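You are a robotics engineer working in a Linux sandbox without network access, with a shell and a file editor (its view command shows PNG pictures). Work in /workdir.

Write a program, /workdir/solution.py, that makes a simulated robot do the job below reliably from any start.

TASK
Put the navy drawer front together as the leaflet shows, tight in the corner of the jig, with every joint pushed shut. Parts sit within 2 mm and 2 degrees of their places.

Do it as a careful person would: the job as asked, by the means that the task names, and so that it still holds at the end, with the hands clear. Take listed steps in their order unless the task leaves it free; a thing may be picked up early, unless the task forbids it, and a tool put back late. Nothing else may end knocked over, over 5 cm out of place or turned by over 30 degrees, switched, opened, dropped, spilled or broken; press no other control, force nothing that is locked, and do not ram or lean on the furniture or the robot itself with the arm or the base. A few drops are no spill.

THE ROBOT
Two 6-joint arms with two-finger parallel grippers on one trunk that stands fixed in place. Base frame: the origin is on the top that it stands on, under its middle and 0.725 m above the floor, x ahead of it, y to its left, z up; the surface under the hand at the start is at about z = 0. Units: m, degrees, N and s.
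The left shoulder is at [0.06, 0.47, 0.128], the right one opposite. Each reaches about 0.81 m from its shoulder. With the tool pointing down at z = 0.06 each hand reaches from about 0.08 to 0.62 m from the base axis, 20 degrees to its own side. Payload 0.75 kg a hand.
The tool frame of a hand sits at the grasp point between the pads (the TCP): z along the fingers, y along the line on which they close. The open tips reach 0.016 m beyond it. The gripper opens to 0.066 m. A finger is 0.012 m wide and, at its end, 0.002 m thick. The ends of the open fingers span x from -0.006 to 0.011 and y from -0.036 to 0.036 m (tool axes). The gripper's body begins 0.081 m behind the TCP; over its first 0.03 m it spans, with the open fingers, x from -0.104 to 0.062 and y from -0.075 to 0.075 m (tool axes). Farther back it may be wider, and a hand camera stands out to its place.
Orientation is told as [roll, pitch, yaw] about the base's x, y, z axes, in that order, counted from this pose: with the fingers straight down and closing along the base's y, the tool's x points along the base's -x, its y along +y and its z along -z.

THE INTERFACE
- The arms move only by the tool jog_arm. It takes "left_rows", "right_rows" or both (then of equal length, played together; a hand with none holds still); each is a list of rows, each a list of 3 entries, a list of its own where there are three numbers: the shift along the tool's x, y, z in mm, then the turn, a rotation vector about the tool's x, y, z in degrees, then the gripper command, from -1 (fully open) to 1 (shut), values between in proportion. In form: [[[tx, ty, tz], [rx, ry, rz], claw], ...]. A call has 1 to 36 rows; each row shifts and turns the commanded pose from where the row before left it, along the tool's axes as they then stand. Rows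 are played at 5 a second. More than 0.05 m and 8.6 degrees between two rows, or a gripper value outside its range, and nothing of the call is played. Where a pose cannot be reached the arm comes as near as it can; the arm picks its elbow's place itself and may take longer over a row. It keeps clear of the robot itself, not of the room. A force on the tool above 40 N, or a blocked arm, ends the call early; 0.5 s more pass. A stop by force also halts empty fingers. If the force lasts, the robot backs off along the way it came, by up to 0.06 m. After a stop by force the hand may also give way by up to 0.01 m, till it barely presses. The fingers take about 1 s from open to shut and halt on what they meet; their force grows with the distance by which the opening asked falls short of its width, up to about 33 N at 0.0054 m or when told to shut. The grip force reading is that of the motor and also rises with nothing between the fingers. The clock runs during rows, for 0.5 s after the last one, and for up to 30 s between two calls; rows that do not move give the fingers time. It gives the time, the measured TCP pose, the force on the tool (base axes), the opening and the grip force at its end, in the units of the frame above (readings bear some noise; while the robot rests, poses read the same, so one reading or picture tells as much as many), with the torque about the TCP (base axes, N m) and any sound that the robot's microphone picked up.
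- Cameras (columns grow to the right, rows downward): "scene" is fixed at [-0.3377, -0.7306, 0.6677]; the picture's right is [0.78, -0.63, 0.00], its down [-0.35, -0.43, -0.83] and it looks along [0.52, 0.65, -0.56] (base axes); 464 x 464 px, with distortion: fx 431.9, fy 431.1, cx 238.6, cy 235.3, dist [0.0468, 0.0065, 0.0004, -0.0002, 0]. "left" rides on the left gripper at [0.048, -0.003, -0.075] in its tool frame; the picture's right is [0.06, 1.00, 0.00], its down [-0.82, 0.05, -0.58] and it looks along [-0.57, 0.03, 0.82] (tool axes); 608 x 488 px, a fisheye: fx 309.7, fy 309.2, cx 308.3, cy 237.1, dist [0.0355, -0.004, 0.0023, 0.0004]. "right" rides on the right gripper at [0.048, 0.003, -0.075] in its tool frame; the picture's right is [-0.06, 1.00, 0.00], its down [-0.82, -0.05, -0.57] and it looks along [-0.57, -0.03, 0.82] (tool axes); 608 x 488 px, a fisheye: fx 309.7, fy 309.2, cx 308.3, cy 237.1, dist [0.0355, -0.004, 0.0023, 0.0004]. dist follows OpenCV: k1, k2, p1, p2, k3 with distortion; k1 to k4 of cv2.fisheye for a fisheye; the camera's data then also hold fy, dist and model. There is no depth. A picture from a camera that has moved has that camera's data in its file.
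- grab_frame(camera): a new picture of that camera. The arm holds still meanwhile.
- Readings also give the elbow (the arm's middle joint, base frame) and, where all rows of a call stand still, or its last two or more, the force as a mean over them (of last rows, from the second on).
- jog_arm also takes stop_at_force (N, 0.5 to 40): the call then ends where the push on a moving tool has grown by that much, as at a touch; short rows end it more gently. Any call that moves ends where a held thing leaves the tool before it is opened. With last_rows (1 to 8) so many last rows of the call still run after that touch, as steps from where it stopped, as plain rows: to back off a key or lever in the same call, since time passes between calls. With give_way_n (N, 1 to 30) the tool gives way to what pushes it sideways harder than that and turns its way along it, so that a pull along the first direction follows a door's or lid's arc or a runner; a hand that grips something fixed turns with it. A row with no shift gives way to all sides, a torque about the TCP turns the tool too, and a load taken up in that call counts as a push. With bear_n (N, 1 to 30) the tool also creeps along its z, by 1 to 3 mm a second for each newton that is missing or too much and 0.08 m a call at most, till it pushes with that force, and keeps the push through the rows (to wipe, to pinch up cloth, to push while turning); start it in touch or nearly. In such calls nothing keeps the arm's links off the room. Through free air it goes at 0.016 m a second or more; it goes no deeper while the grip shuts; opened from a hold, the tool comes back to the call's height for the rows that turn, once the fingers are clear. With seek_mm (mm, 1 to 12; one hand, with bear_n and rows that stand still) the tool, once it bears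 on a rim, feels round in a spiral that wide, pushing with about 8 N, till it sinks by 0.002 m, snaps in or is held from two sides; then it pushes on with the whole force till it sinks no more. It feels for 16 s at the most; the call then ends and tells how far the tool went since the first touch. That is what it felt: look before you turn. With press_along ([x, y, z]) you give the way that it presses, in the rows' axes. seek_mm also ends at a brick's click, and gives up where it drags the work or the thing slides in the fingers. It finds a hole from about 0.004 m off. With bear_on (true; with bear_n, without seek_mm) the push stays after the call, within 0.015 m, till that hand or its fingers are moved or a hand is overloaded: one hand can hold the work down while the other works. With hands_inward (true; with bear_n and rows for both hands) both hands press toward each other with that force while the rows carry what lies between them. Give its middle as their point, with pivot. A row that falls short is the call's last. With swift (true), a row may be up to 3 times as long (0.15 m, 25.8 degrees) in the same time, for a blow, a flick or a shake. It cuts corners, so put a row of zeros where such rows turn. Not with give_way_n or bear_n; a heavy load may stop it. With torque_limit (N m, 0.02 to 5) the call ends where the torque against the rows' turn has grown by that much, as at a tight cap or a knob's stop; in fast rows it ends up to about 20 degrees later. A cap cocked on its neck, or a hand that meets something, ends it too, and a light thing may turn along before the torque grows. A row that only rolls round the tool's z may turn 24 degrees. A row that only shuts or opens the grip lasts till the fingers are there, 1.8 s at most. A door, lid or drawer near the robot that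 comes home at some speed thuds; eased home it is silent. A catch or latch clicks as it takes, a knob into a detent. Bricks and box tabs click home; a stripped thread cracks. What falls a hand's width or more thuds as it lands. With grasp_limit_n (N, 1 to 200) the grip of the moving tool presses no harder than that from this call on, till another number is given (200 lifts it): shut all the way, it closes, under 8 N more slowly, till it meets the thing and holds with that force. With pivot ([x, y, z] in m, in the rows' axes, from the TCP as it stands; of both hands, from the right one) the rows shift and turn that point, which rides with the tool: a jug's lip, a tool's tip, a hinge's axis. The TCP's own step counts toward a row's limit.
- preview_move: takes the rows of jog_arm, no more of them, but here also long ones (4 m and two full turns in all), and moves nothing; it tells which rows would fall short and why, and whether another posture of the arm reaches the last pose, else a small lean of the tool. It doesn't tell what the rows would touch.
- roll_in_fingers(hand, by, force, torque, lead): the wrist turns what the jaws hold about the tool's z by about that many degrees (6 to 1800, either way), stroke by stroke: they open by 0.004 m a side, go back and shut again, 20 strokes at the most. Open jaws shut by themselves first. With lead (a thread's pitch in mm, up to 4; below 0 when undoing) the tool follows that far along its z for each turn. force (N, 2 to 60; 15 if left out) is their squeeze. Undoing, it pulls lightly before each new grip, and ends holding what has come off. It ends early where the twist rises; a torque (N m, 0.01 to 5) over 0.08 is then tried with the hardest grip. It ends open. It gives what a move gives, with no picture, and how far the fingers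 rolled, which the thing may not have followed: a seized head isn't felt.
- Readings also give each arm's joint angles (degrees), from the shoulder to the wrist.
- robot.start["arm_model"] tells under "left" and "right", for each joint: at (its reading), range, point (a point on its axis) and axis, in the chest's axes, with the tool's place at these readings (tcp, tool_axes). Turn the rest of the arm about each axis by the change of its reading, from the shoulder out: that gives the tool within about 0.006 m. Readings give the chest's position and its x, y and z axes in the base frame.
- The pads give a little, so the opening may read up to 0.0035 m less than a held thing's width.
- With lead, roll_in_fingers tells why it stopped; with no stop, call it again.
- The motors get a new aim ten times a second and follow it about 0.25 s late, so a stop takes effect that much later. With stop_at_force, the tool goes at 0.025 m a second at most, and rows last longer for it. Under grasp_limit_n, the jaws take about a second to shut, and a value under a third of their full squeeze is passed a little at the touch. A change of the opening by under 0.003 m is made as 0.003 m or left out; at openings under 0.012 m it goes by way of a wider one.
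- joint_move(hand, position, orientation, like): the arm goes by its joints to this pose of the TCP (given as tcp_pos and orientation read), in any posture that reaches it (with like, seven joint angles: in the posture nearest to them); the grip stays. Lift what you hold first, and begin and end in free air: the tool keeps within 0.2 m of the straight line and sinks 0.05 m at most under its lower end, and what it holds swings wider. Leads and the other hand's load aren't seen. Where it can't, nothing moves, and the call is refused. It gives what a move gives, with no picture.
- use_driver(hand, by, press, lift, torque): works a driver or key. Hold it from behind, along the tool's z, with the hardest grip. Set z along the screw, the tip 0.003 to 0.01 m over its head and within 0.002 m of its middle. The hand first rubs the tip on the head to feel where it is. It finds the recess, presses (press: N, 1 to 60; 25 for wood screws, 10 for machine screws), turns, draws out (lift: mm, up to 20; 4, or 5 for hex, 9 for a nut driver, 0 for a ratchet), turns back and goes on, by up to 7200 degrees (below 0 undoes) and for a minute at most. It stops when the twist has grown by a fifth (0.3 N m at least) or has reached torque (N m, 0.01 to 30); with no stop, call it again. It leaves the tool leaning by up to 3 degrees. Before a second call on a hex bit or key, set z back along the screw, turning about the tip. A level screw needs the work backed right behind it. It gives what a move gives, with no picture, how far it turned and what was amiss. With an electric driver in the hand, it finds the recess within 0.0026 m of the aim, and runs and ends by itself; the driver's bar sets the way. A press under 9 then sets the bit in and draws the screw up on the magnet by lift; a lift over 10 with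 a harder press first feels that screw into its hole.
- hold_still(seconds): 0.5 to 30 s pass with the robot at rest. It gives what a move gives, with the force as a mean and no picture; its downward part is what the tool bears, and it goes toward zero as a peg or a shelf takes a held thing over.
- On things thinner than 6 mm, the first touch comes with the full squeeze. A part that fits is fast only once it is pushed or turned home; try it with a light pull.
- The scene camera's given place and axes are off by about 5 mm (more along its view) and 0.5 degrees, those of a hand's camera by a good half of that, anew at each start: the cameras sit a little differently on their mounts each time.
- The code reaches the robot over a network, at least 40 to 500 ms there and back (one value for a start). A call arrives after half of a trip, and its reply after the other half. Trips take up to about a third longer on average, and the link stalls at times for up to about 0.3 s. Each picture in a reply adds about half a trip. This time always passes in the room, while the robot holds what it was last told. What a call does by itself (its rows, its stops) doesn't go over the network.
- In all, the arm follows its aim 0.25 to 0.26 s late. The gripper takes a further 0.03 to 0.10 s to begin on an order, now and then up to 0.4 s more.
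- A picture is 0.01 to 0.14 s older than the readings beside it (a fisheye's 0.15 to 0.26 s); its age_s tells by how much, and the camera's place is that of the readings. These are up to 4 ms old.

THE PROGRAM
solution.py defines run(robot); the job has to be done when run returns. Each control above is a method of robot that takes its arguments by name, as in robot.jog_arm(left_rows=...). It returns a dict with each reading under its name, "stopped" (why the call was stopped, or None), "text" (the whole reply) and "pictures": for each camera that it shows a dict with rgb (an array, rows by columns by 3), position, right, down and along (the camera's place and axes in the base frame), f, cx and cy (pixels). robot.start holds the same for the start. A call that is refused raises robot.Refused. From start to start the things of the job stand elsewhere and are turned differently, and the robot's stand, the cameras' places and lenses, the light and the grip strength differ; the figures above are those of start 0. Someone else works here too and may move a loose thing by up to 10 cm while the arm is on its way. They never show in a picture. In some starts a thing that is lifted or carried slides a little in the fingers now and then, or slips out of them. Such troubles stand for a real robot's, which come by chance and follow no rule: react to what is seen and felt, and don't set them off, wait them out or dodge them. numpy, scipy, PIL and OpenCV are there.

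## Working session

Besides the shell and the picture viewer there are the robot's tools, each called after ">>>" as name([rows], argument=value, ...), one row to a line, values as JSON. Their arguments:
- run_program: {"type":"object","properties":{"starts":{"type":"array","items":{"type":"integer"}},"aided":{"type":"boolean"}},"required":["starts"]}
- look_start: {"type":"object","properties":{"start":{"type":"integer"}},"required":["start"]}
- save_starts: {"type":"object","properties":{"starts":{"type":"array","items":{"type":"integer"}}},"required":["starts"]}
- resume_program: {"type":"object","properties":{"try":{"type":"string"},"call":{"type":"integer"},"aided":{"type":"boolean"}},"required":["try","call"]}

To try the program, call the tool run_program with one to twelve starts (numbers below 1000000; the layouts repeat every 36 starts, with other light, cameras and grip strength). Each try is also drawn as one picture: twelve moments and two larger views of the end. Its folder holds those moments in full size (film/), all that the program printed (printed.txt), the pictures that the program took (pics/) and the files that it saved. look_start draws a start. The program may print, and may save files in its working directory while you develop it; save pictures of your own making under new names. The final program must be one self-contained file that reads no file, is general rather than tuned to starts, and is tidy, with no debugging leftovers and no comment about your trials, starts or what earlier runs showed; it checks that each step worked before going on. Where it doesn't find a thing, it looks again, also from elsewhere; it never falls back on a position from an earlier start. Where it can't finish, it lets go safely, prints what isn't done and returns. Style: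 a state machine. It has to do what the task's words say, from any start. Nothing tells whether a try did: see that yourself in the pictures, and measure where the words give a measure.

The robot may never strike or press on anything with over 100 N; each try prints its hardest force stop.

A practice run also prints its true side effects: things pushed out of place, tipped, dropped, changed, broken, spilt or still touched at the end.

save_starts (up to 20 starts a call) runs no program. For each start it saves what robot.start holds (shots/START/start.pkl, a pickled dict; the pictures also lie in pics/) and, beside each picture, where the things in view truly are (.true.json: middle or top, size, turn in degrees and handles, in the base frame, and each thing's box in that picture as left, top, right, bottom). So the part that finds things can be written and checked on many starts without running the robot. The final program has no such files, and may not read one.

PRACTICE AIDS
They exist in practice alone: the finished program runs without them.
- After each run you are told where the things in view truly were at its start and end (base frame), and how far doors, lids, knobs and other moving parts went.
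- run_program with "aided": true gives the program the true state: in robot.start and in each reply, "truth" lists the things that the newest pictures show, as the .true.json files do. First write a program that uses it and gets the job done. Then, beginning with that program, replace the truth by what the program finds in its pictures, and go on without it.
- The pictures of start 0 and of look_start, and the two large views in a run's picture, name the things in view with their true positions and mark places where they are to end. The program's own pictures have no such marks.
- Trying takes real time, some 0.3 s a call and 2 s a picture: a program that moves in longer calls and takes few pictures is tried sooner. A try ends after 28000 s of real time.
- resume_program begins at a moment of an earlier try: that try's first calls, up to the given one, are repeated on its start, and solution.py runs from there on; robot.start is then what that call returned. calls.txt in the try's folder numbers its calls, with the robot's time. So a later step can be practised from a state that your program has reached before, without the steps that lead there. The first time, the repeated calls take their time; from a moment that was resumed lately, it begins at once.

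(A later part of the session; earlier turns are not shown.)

View /workdir/v/m0.png

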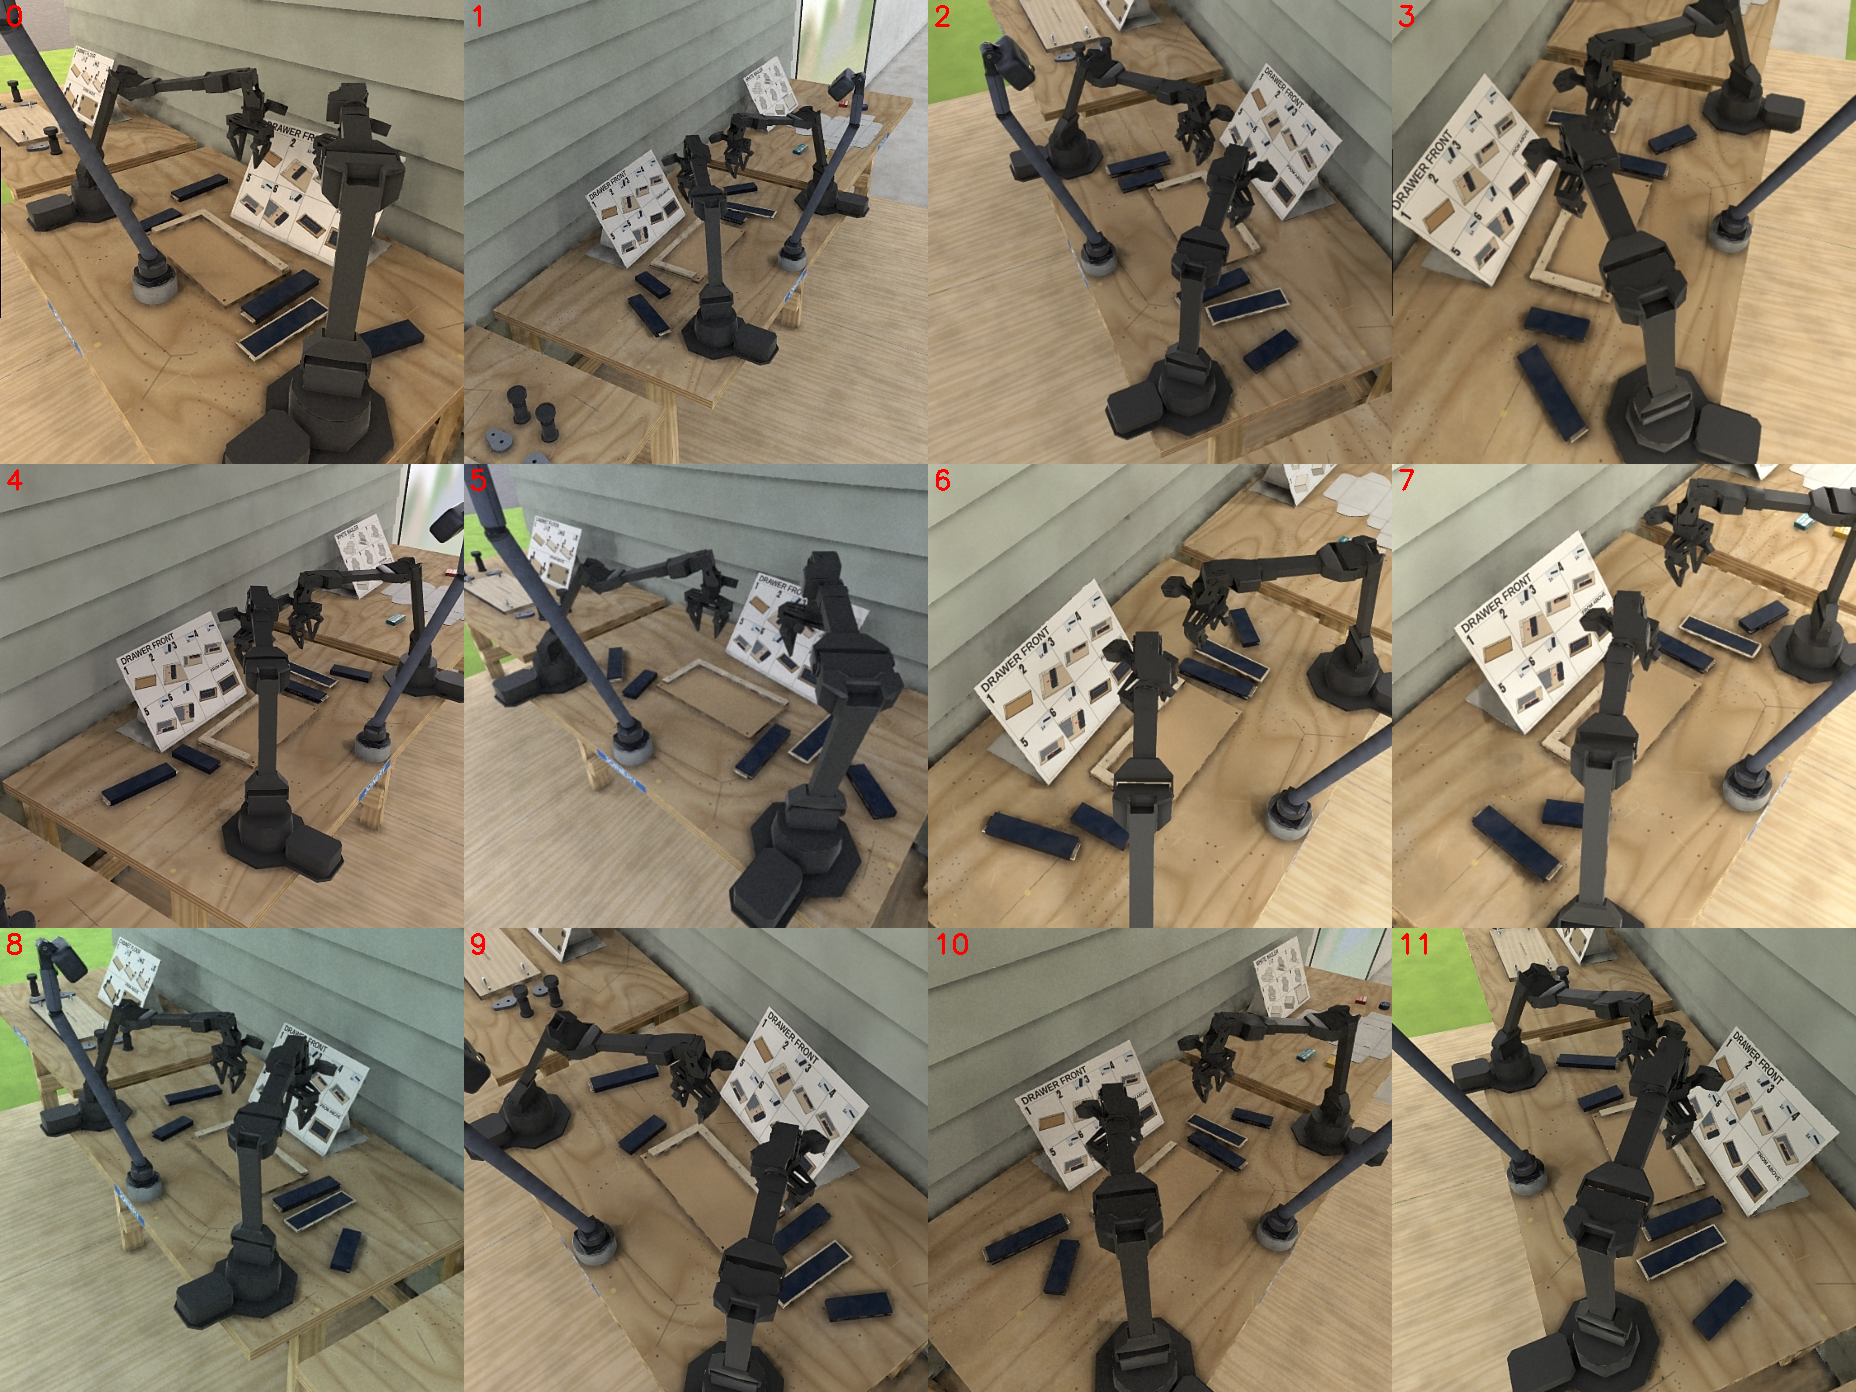

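View /workdir/v/m1.png

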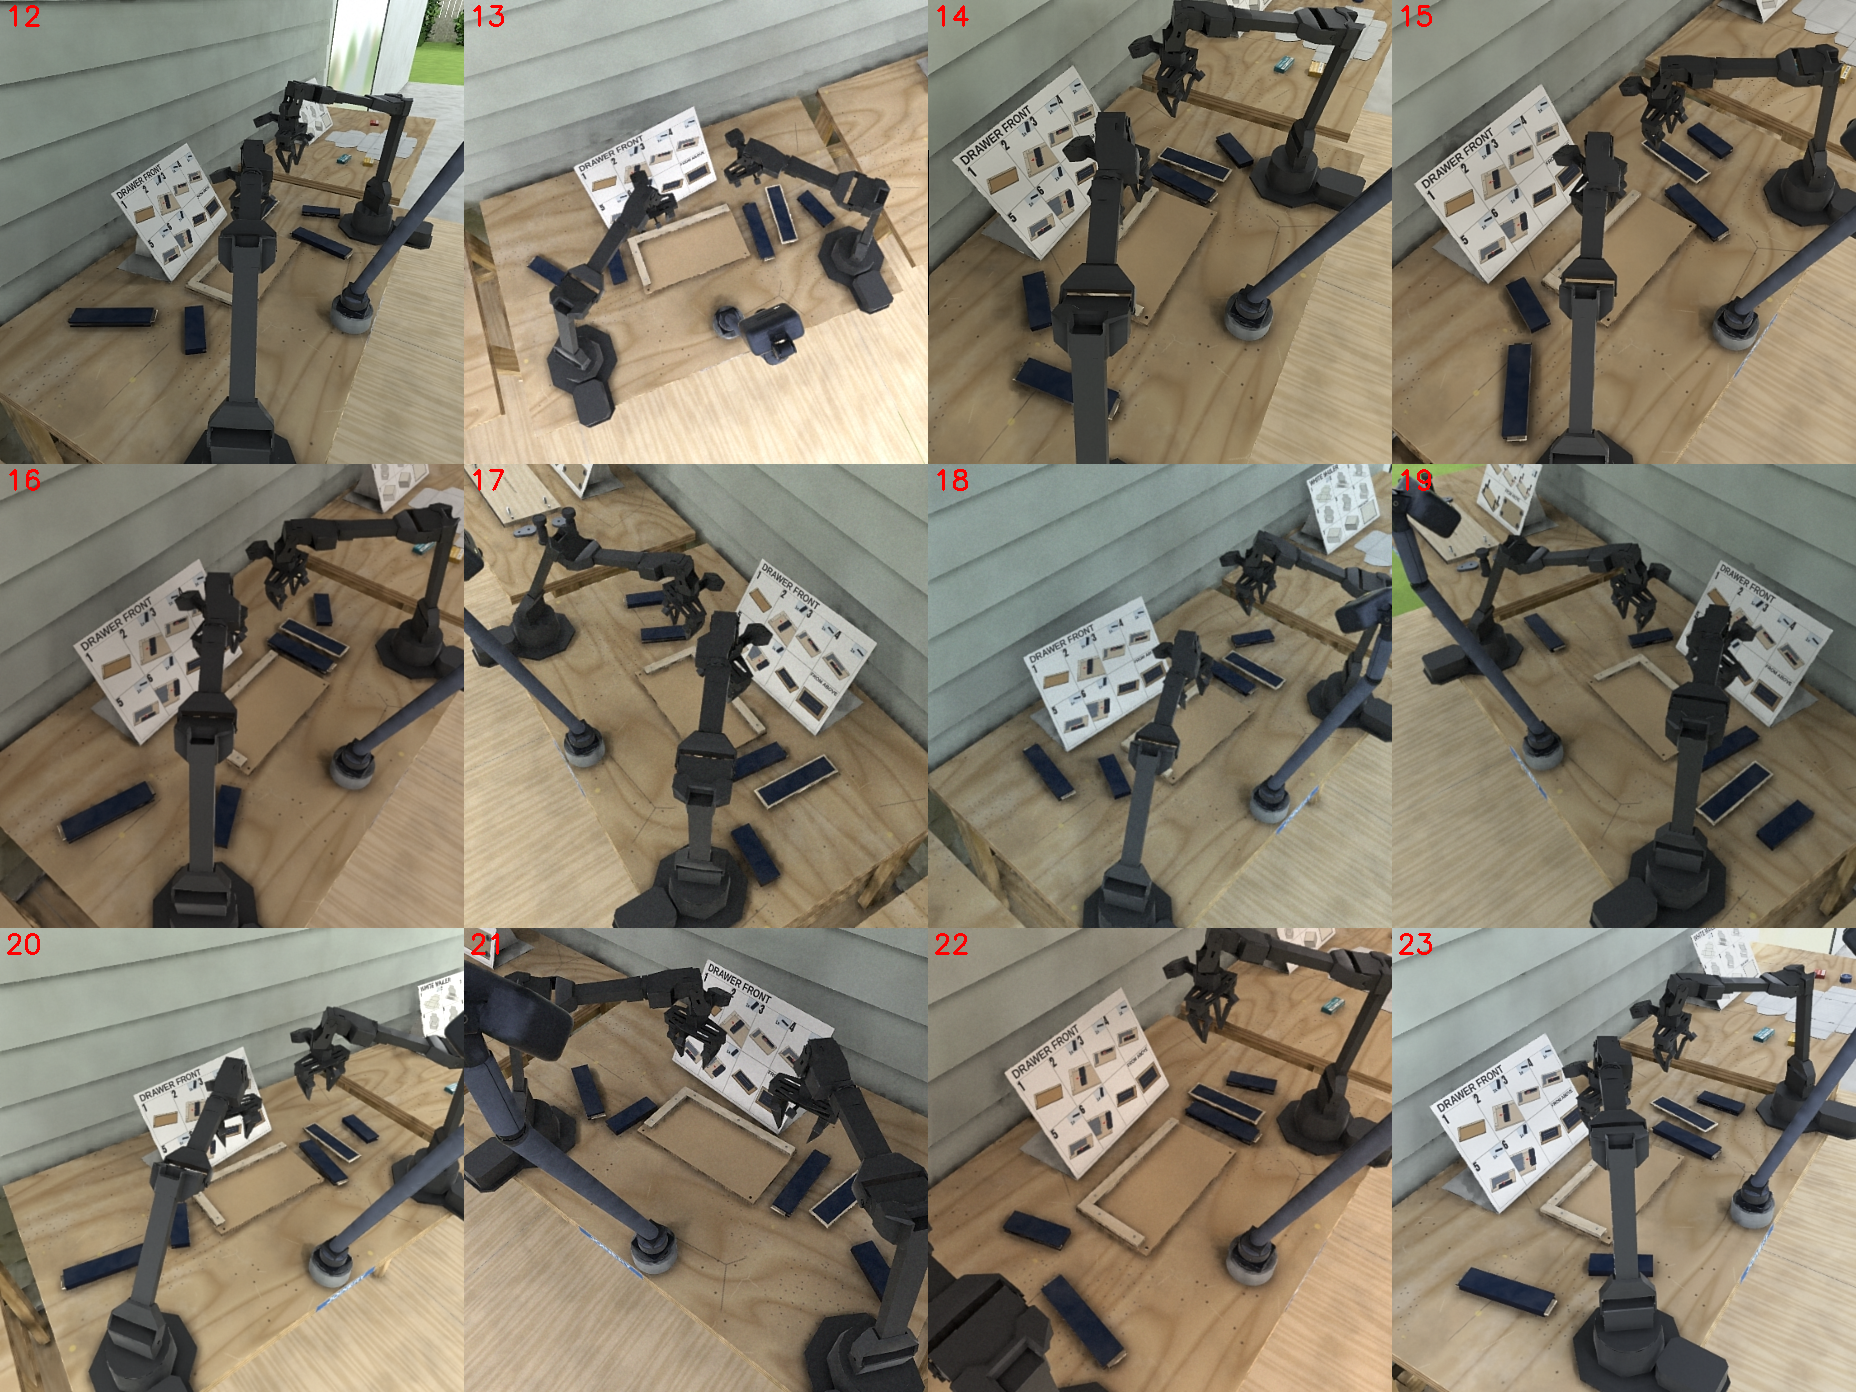

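View /workdir/v/m2.png

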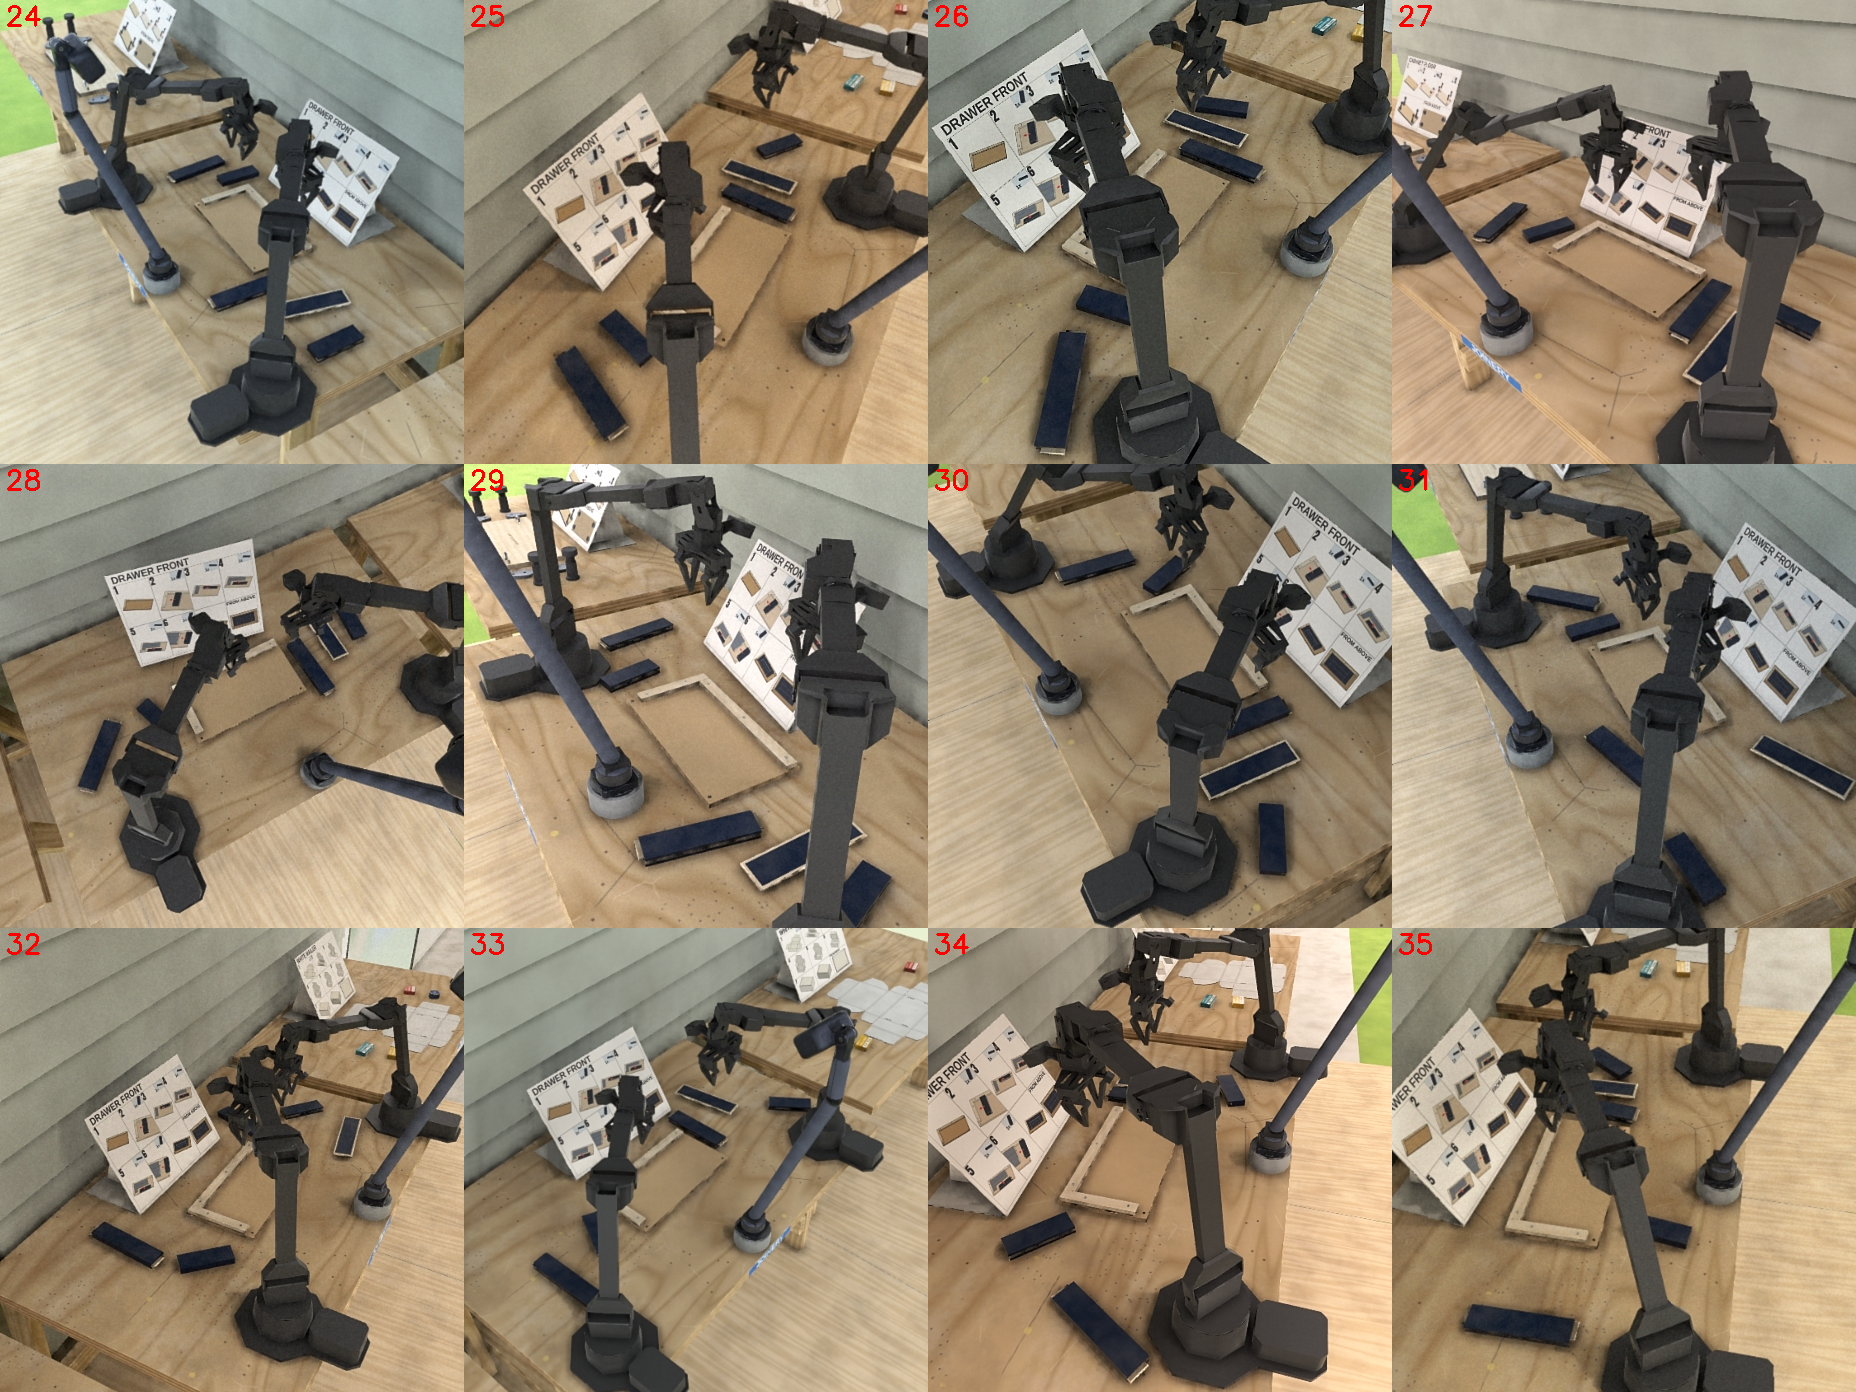

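```bash
cd /workdir; mkdir -p dev; cat > dev/lib0.py <<'E'
import numpy as np, pickle, json
from scipy.spatial.transform import Rotation as Rot
R0=np.diag([-1.,1.,-1.])
def ori2R(o): return Rot.from_euler('xyz',o,degrees=True).as_matrix()@R0
def R2ori(R): return Rot.from_matrix(R@R0).as_euler('xyz',degrees=True)
LOG=[]
class Arm:
    def __init__(s,robot,side):
        s.r=robot; s.side=side; s.rd=robot.start
        s.p=np.array(s.rd[side+'_tcp_pos']); s.R=ori2R(s.rd[side+'_orientation']); s.claw=-1
    def rows(s,p,R,step=0.03,astep=7,claw=None):
        claw=s.claw if claw is None else claw
        p=np.array(p,float)
        rv=Rot.from_matrix(s.R.T@R).as_rotvec()
        n=int(max(1,np.ceil(np.linalg.norm(p-s.p)/step),np.ceil(np.degrees(np.linalg.norm(rv))/astep)))
        rows=[];dp=(p-s.p)/n;Rc=s.R.copy();dR=Rot.from_rotvec(rv/n).as_matrix()
        for i in range(n):
            rows.append([list(map(float,Rc.T@dp*1000)),list(map(float,np.degrees(rv/n))),float(claw)])
            Rc=Rc@dR
        s.p=p;s.R=R;s.claw=claw
        return rows
    def go(s,p,o,step=0.03,claw=None,**kw):
        rows=s.rows(p,ori2R(o),step,claw=claw)
        for i in range(0,len(rows),36):
            s.rd=s.r.jog_arm(**{s.side+'_rows':rows[i:i+36]},**kw)
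        s.show('go',p,o); return s.rd
    def show(s,*a):
        d=s.rd;h=s.side
        print(h,a,'t',d['t'],d[h+'_tcp_pos'],d[h+'_orientation'],'F',d[h+'_force'],'op',d[h+'_opening'],d[h+'_finger_force'],'J',d[h+'_joint angles'],d['stopped'],list(d.get('pictures',{})))
    def snap(s,tag=''):
        d=s.r.grab_frame(camera=s.side); LOG.append((tag,d)); return d
E
cat dev/lib0.py > solution.py; cat >> solution.py <<'E'
def run(robot):
    L=Arm(robot,'left');R=Arm(robot,'right')
    print([m for m in dir(robot) if not m.startswith('_')])
    print(robot.start['truth'])
    R.go([0.30,-0.30,0.25],[0,0,0]); print(R.rd['text'])
    L.go([0.33,0.10,0.30],[0,0,0])
    d=L.snap('a'); print(d['text']); print(d.keys())
    L.go([0.38,0.08,0.27],[0,-25,0]); L.snap('leaf')
    L.go([0.44,0.20,0.25],[0,-25,0]); L.snap('leaf')
    L.go([0.44,0.00,0.25],[0,-25,0]); L.snap('leaf')
    L.go([0.33,0.10,0.20],[0,0,0]); L.snap('jig')
    L.go([0.33,0.10,0.20],[0,25,0]); L.snap('jig')
    L.go([0.28,0.10,0.12],[0,0,0]); L.snap('jig')
    L.go([0.30,0.35,0.20],[0,0,0]); L.snap('parts')
    L.go([0.30,0.35,0.10],[0,0,0]); L.snap('parts')
    R.go([0.27,-0.26,0.12],[0,0,0]); R.snap('parts')
    R.go([0.33,-0.22,0.07],[0,0,0]); R.snap('parts')
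    R.go([0.33,-0.32,0.07],[0,0,90]); R.snap('parts')
    R.go([0.35,-0.10,0.07],[0,0,-90]); R.snap('parts')
    LOG.append(('scene',robot.grab_frame(camera='scene')))
    pickle.dump(LOG,open('log.pkl','wb'))
E
```

```text
(no output)
```

>>> run_program(starts=[1], aided=true)

```text
start 1: the program ran to its end; ended at 30 s after 28 calls; force stops 0; side effects: none; picture: runs/004_start1/film.png
truly, at the start (base frame, m): short stile middle [0.403, -0.399, 0.01], turned -133.0 degrees; short stile middle [0.368, 0.358, 0.01], turned 160.0 degrees; long rail middle [0.295, 0.498, 0.01], turned -30.0 degrees; long rail middle [0.376, -0.174, 0.01], turned 0.0 degrees; center panel middle [0.293, -0.258, 0.006], turned 6.0 degrees; leaflet middle [0.602, 0.106, 0.133], turned -90.0 degrees
truly, at the end (base frame, m): short stile middle [0.403, -0.399, 0.01], turned -133.0 degrees; short stile middle [0.368, 0.358, 0.01], turned 160.0 degrees; long rail middle [0.295, 0.498, 0.01], turned -30.0 degrees; long rail middle [0.376, -0.174, 0.01], turned 0.0 degrees; center panel middle [0.293, -0.258, 0.006], turned 6.0 degrees; leaflet middle [0.602, 0.106, 0.133], turned -90.0 degrees
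s z of: [140.0, -210.0]
chest position: [0.0001, 0.0, 0.128]
chest axes: [[1.0, 0.0, 0.0], [0.0, 1.0, 0.0], [0.0, 0.0, 1.0]]
left ('go', [0.33, 0.1, 0.3], [0, 0, 0]) t 3.0 [0.3302, 0.1016, 0.2997] [0.1, 0.1, -0.4] F [-5.7, 8.1, -6.3] op 0.066 0.1 J [53.7, 26.4, 0.0, 38.1, 0.1, 115.7, 53.3] None []
taken
dict_keys(['stopped', 'text', 'taken', 'truth', 'pictures'])
left ('go', [0.38, 0.08, 0.27], [0, -25, 0]) t 4.5 [0.3821, 0.0781, 0.2625] [0.8, -24.1, -0.5] F [5.1, -8.6, 4.0] op 0.066 0.0 J [58.6, 22.1, 0.0, 56.1, -20.7, 89.3, 56.2] None []
left ('go', [0.44, 0.2, 0.25], [0, -25, 0]) t 6.3 [0.4413, 0.1975, 0.2452] [0.3, -24.5, 0.0] F [5.0, -5.8, 1.8] op 0.066 0.0 J [42.5, 8.9, 0.0, 78.9, -17.1, 74.6, 44.5] None []
left ('go', [0.44, 0.0, 0.25], [0, -25, 0]) t 8.3 [0.4403, 0.0392, 0.2489] [0.3, -24.7, 0.1] F [-3.2, 5.9, -1.7] op 0.066 0.1 J [55.5, 46.2, 0.0, 16.4, -20.8, 102.2, 48.5] None []
left ('go', [0.33, 0.1, 0.2], [0, 0, 0]) t 10.3 [0.3293, 0.1345, 0.1956] [0.7, 0.1, 0.1] F [4.7, -5.8, 1.9] op 0.066 0.0 J [51.4, 14.4, 0.0, 77.1, -0.3, 89.0, 51.4] None []
left ('go', [0.33, 0.1, 0.2], [0, 25, 0]) t 12.1 [0.3277, 0.1378, 0.2005] [0.2, 24.7, 0.2] F [-7.6, 6.1, -2.8] op 0.066 0.0 J [43.4, 25.7, 0.0, 62.5, 17.7, 109.5, 46.8] None []
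left ('go', [0.28, 0.1, 0.12], [0, 0, 0]) t 13.6 [0.28, 0.1364, 0.1178] [0.3, 0.6, -0.1] F [3.3, -5.9, 0.3] op 0.066 0.1 J [56.4, 11.2, 0.0, 97.0, 0.4, 72.4, 56.2] None []
left ('go', [0.3, 0.35, 0.2], [0, 0, 0]) t 16.1 [0.2997, 0.3865, 0.1989] [-0.7, 0.1, 0.3] F [3.9, -1.1, 0.6] op 0.066 0.1 J [18.7, -19.6, 0.0, 115.8, 0.7, 83.8, 18.8] None []
left ('go', [0.3, 0.35, 0.1], [0, 0, 0]) t 17.6 [0.2999, 0.3862, 0.1029] [-0.9, -0.4, 0.3] F [0.3, -1.1, 2.6] op 0.066 0.0 J [18.7, -14.6, 0.0, 130.5, 0.8, 63.6, 18.6] None []
right ('go', [0.27, -0.26, 0.12], [0, 0, 0]) t 19.3 [0.2707, -0.2595, 0.1249] [0.6, -0.5, 0.0] F [1.1, -0.1, 2.4] op 0.066 0.1 J [44.9, -8.3, 0.0, 119.5, 0.2, 68.0, 44.8] None []
right ('go', [0.33, -0.22, 0.07], [0, 0, 0]) t 20.6 [0.3246, -0.2205, 0.071] [0.0, 0.1, -0.1] F [-4.1, -2.8, -0.3] op 0.066 0.0 J [43.2, 8.2, 0.0, 110.9, 0.1, 61.1, 43.2] None []
right ('go', [0.33, -0.32, 0.07], [0, 0, 90]) t 23.9 [0.3295, -0.3166, 0.0685] [0.1, -0.4, 89.9] F [4.4, 2.8, -0.5] op 0.066 0.2 J [29.4, -0.7, 0.0, 123.0, 0.4, 57.6, -60.8] None []
right ('go', [0.35, -0.1, 0.07], [0, 0, -90]) t 29.9 [0.3501, -0.1024, 0.0717] [-0.3, 0.2, -89.7] F [-3.8, -6.2, -0.5] op 0.066 0.0 J [51.6, 26.1, 0.0, 83.3, 0.4, 70.6, 141.1] None []
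```

```bash
cd /workdir/runs/004_start1; ls . pics film; head -c 5000 printed.txt; cat calls.txt | cut -c1-200
```

```text
.:
calls.txt
film
film.png
log.pkl
pics
printed.txt
solution.py

film:
00_0s.png
01_6s.png
02_6s.png
03_12s.png
04_18s.png
05_18s.png
06_24s.png
07_24s.png
08_30s.png
09_30s.png
10_30s.png
11_30s.png

pics:
000_left.json
000_left.png
000_right.json
000_right.png
000_scene.json
000_scene.png
003_left.json
003_left.png
005_left.json
005_left.png
008_left.json
008_left.png
010_left.json
010_left.png
012_left.json
012_left.png
015_left.json
015_left.png
017_left.json
017_left.png
019_left.json
019_left.png
022_left.json
022_left.png
024_right.json
024_right.png
026_right.json
026_right.png
029_right.json
029_right.png
032_right.json
032_right.png
033_scene.json
033_scene.png
['Refused', 'start']
[{'name': 'short stile', 'centre': [0.403, -0.399, 0.01], 'size': [0.14, 0.049, 0.019], 'yaw': -133.0, 'tilt': 0, 'foot_top_z': [0.0, 0.019]}, {'name': 'short stile', 'centre': [0.368, 0.358, 0.01], 'size': [0.14, 0.049, 0.019], 'yaw': 160.0, 'tilt': 0, 'foot_top_z': [0.0, 0.019]}, {'name': 'long rail', 'centre': [0.295, 0.498, 0.01], 'size': [0.219, 0.049, 0.019], 'yaw': -30.0, 'tilt': 0, 'foot_top_z': [0.0, 0.019]}, {'name': 'long rail', 'centre': [0.376, -0.174, 0.01], 'size': [0.219, 0.049, 0.019], 'yaw': 0.0, 'tilt': 0, 'foot_top_z': [0.0, 0.019]}, {'name': 'center panel', 'centre': [0.293, -0.258, 0.006], 'size': [0.219, 0.059, 0.012], 'yaw': 6.0, 'tilt': 0, 'foot_top_z': [0.0, 0.013]}, {'name': 'leaflet', 'centre': [0.602, 0.106, 0.133], 'size': [0.42, 0.193, 0.265], 'yaw': -90.0, 'tilt': 0, 'foot_top_z': [0.0, 0.265]}]
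right ('go', [0.3, -0.3, 0.25], [0, 0, 0]) t 2.0 [0.3005, -0.2979, 0.2503] [0.1, 0.1, -0.2] F [2.1, 3.8, 2.2] op 0.066 0.1 J [35.4, -11.9, 0.0, 98.9, 0.2, 93.1, 35.6] None []
t: 2.0
left_tcp_pos: [0.3249, 0.1379, 0.2669]
left_orientation: [0.8, 0.9, -0.3]
left_force: [1.9, -2.9, 1.1]
left_ft_torque: [0.07, 0.05, 0.01]
left_opening: 0.066
left_finger_force: 0.1
left_joint angles: [51.3, 15.2, 0.0, 62.4, 0.3, 103.7, 51.0]
left_elbow: [0.1449, 0.364, 0.4019]
right_tcp_pos: [0.3005, -0.2979, 0.2503]
right_orientation: [0.1, 0.1, -0.2]
right_force: [2.1, 3.8, 2.2]
right_ft_torque: [-0.02, 0.05, -0.07]
right_opening: 0.066
right_finger_force: 0.1
right_joint angles: [35.4, -11.9, 0.0, 98.9, 0.2, 93.1, 35.6]
right_elbow: [0.0572, -0.4719, 0.4339]
right joints allow a turn about the tool's z of: [140.0, -210.0]
chest position: [0.0001, 0.0, 0.128]
chest axes: [[1.0, 0.0, 0.0], [0.0, 1.0, 0.0], [0.0, 0.0, 1.0]]
left ('go', [0.33, 0.1, 0.3], [0, 0, 0]) t 3.0 [0.3302, 0.1016, 0.2997] [0.1, 0.1, -0.4] F [-5.7, 8.1, -6.3] op 0.066 0.1 J [53.7, 26.4, 0.0, 38.1, 0.1, 115.7, 53.3] None []
taken
dict_keys(['stopped', 'text', 'taken', 'truth', 'pictures'])
left ('go', [0.38, 0.08, 0.27], [0, -25, 0]) t 4.5 [0.3821, 0.0781, 0.2625] [0.8, -24.1, -0.5] F [5.1, -8.6, 4.0] op 0.066 0.0 J [58.6, 22.1, 0.0, 56.1, -20.7, 89.3, 56.2] None []
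left ('go', [0.44, 0.2, 0.25], [0, -25, 0]) t 6.3 [0.4413, 0.1975, 0.2452] [0.3, -24.5, 0.0] F [5.0, -5.8, 1.8] op 0.066 0.0 J [42.5, 8.9, 0.0, 78.9, -17.1, 74.6, 44.5] None []
left ('go', [0.44, 0.0, 0.25], [0, -25, 0]) t 8.3 [0.4403, 0.0392, 0.2489] [0.3, -24.7, 0.1] F [-3.2, 5.9, -1.7] op 0.066 0.1 J [55.5, 46.2, 0.0, 16.4, -20.8, 102.2, 48.5] None []
left ('go', [0.33, 0.1, 0.2], [0, 0, 0]) t 10.3 [0.3293, 0.1345, 0.1956] [0.7, 0.1, 0.1] F [4.7, -5.8, 1.9] op 0.066 0.0 J [51.4, 14.4, 0.0, 77.1, -0.3, 89.0, 51.4] None []
left ('go', [0.33, 0.1, 0.2], [0, 25, 0]) t 12.1 [0.3277, 0.1378, 0.2005] [0.2, 24.7, 0.2] F [-7.6, 6.1, -2.8] op 0.066 0.0 J [43.4, 25.7, 0.0, 62.5, 17.7, 109.5, 46.8] None []
left ('go', [0.28, 0.1, 0.12], [0, 0, 0]) t 13.6 [0.28, 0.1364, 0.1178] [0.3, 0.6, -0.1] F [3.3, -5.9, 0.3] op 0.066 0.1 J [56.4, 11.2, 0.0, 97.0, 0.4, 72.4, 56.2] None []
left ('go', [0.3, 0.35, 0.2], [0, 0, 0]) t 16.1 [0.2997, 0.3865, 0.1989] [-0.7, 0.1, 0.3] F [3.9, -1.1, 0.6] op 0.066 0.1 J [18.7, -19.6, 0.0, 115.8, 0.7, 83.8, 18.8] None []
left ('go', [0.3, 0.35, 0.1], [0, 0, 0]) t 17.6 [0.2999, 0.3862, 0.1029] [-0.9, -0.4, 0.3] F [0.3, -1.1, 2.6] op 0.066 0.0 J [18.7, -14.6, 0.0, 130.5, 0.8, 63.6, 18.6] None []
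right ('go', [0.27, -0.26, 0.12], [0, 0, 0]) t 19.3 [0.2707, -0.2595, 0.1249] [0.6, -0.5, 0.0] F [1.1, -0.1, 2.4] op 0.066 0.1 J [44.9, -8.3, 0.0, 119.5, 0.2, 68.0, 44.8] None []
right ('go', [0.33, -0.22, 0.07], [0, 0, 0]) t 20.6 [0.3246, -0.2205, 0.071] [0.0, 0.1, -0.1] F [-4.1, -2.8, -0.3] op 0.066 0.0 J [43.2, 8.2, 0.0, 110.9, 0.1, 61.1, 43.2] None []
right ('go', [0.33, -0.32, 0.07], [0, 0, 90]) t 23.9 [0.3295, -0.3166, 0.0685] [0.1, -0.4, 89.9] F [4.4, 2.8, -0.5] op 0.066 0.2 J [29.4, -0.7, 0.0, 123.0, 0.4, 57.6, -60.8] None []
right ('go', [0.35, -0.1, 0.07], [0, 0, -90]) t 29.9 [0.3501, -0.1024, 0.0717] [-0.3, 0.2, -89.7] F [-3.8, -6.2, -0.5] op 0.066 0.0 J [51.6, 26.1, 0.0, 83.3, 0.4, 70.6, 141.1] None []
1 2.0 s jog_arm
2 3.0 s jog_arm
3 3.0 s grab_frame
4 4.5 s jog_arm
5 4.6 s grab_frame
6 6.3 s jog_arm
7 6.4 s grab_frame
8 8.3 s jog_arm
9 8.4 s grab_frame
10 10.3 s jog_arm
11 10.4 s grab_frame
12 12.1 s jog_arm
13 12.1 s grab_frame
14 13.6 s jog_arm
15 13.6 s grab_frame
16 16.1 s jog_arm
17 16.1 s grab_frame
18 17.6 s jog_arm
19 17.6 s grab_frame
20 19.3 s jog_arm
21 19.4 s grab_frame
22 20.6 s jog_arm
23 20.7 s grab_frame
24 23.9 s jog_arm
25 24.0 s grab_frame
26 29.9 s jog_arm
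27 30.0 s grab_frame
28 30.1 s grab_frame
```

View /workdir/runs/004_start1/film.png

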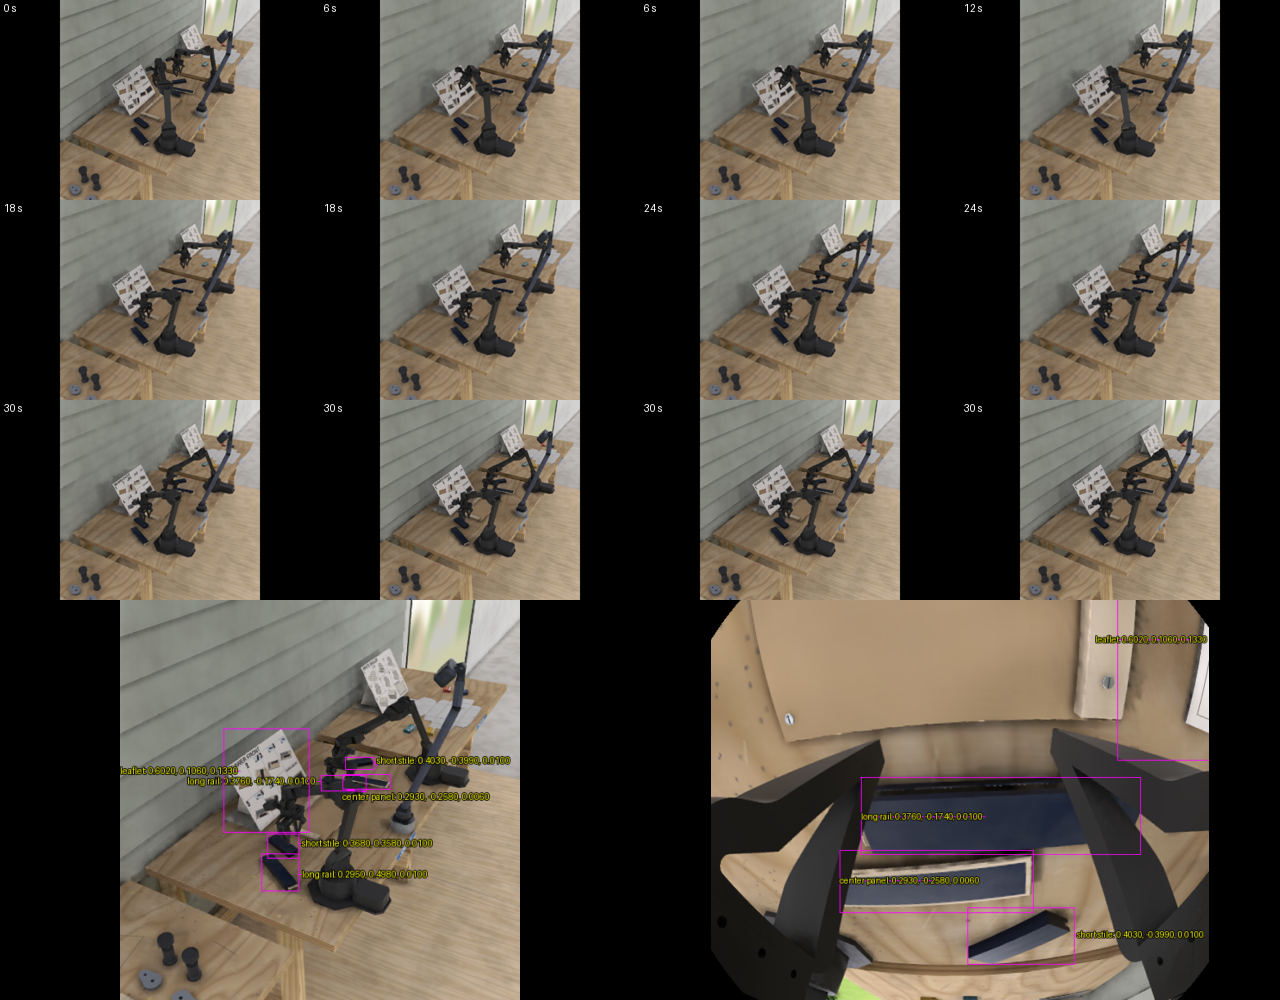

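```bash
cd /workdir; cat > dev/mm.py <<'E'
import sys,cv2,numpy as np
# mm.py out cols scale files...  (rotates hand pictures upright)
out,cols,sc=sys.argv[1],int(sys.argv[2]),float(sys.argv[3])
ims=[]
for f in sys.argv[4:]:
    im=cv2.imread(f)
    if 'left' in f.split('/')[-1] or 'right' in f.split('/')[-1]: im=im[::-1,::-1].copy()
    im=cv2.resize(im,(int(608*sc),int(488*sc)),interpolation=cv2.INTER_CUBIC if sc>1 else cv2.INTER_AREA)
    cv2.putText(im,f.split('/')[-1][:-4],(5,20),0,0.6,(0,0,255),2)
    ims.append(im)
while len(ims)%cols: ims.append(ims[0]*0)
cv2.imwrite(out,np.vstack([np.hstack(ims[i:i+cols]) for i in range(0,len(ims),cols)]))
E
P=runs/004_start1/pics; python3 dev/mm.py v/a.png 2 1.5 $P/003_left.png $P/005_left.png $P/008_left.png $P/010_left.png;  python3 dev/mm.py v/b.png 3 1 $P/012_left.png $P/015_left.png $P/017_left.png $P/019_left.png $P/022_left.png $P/024_right.png $P/026_right.png $P/029_right.png $P/032_right.png
```

```text
(no output)
```

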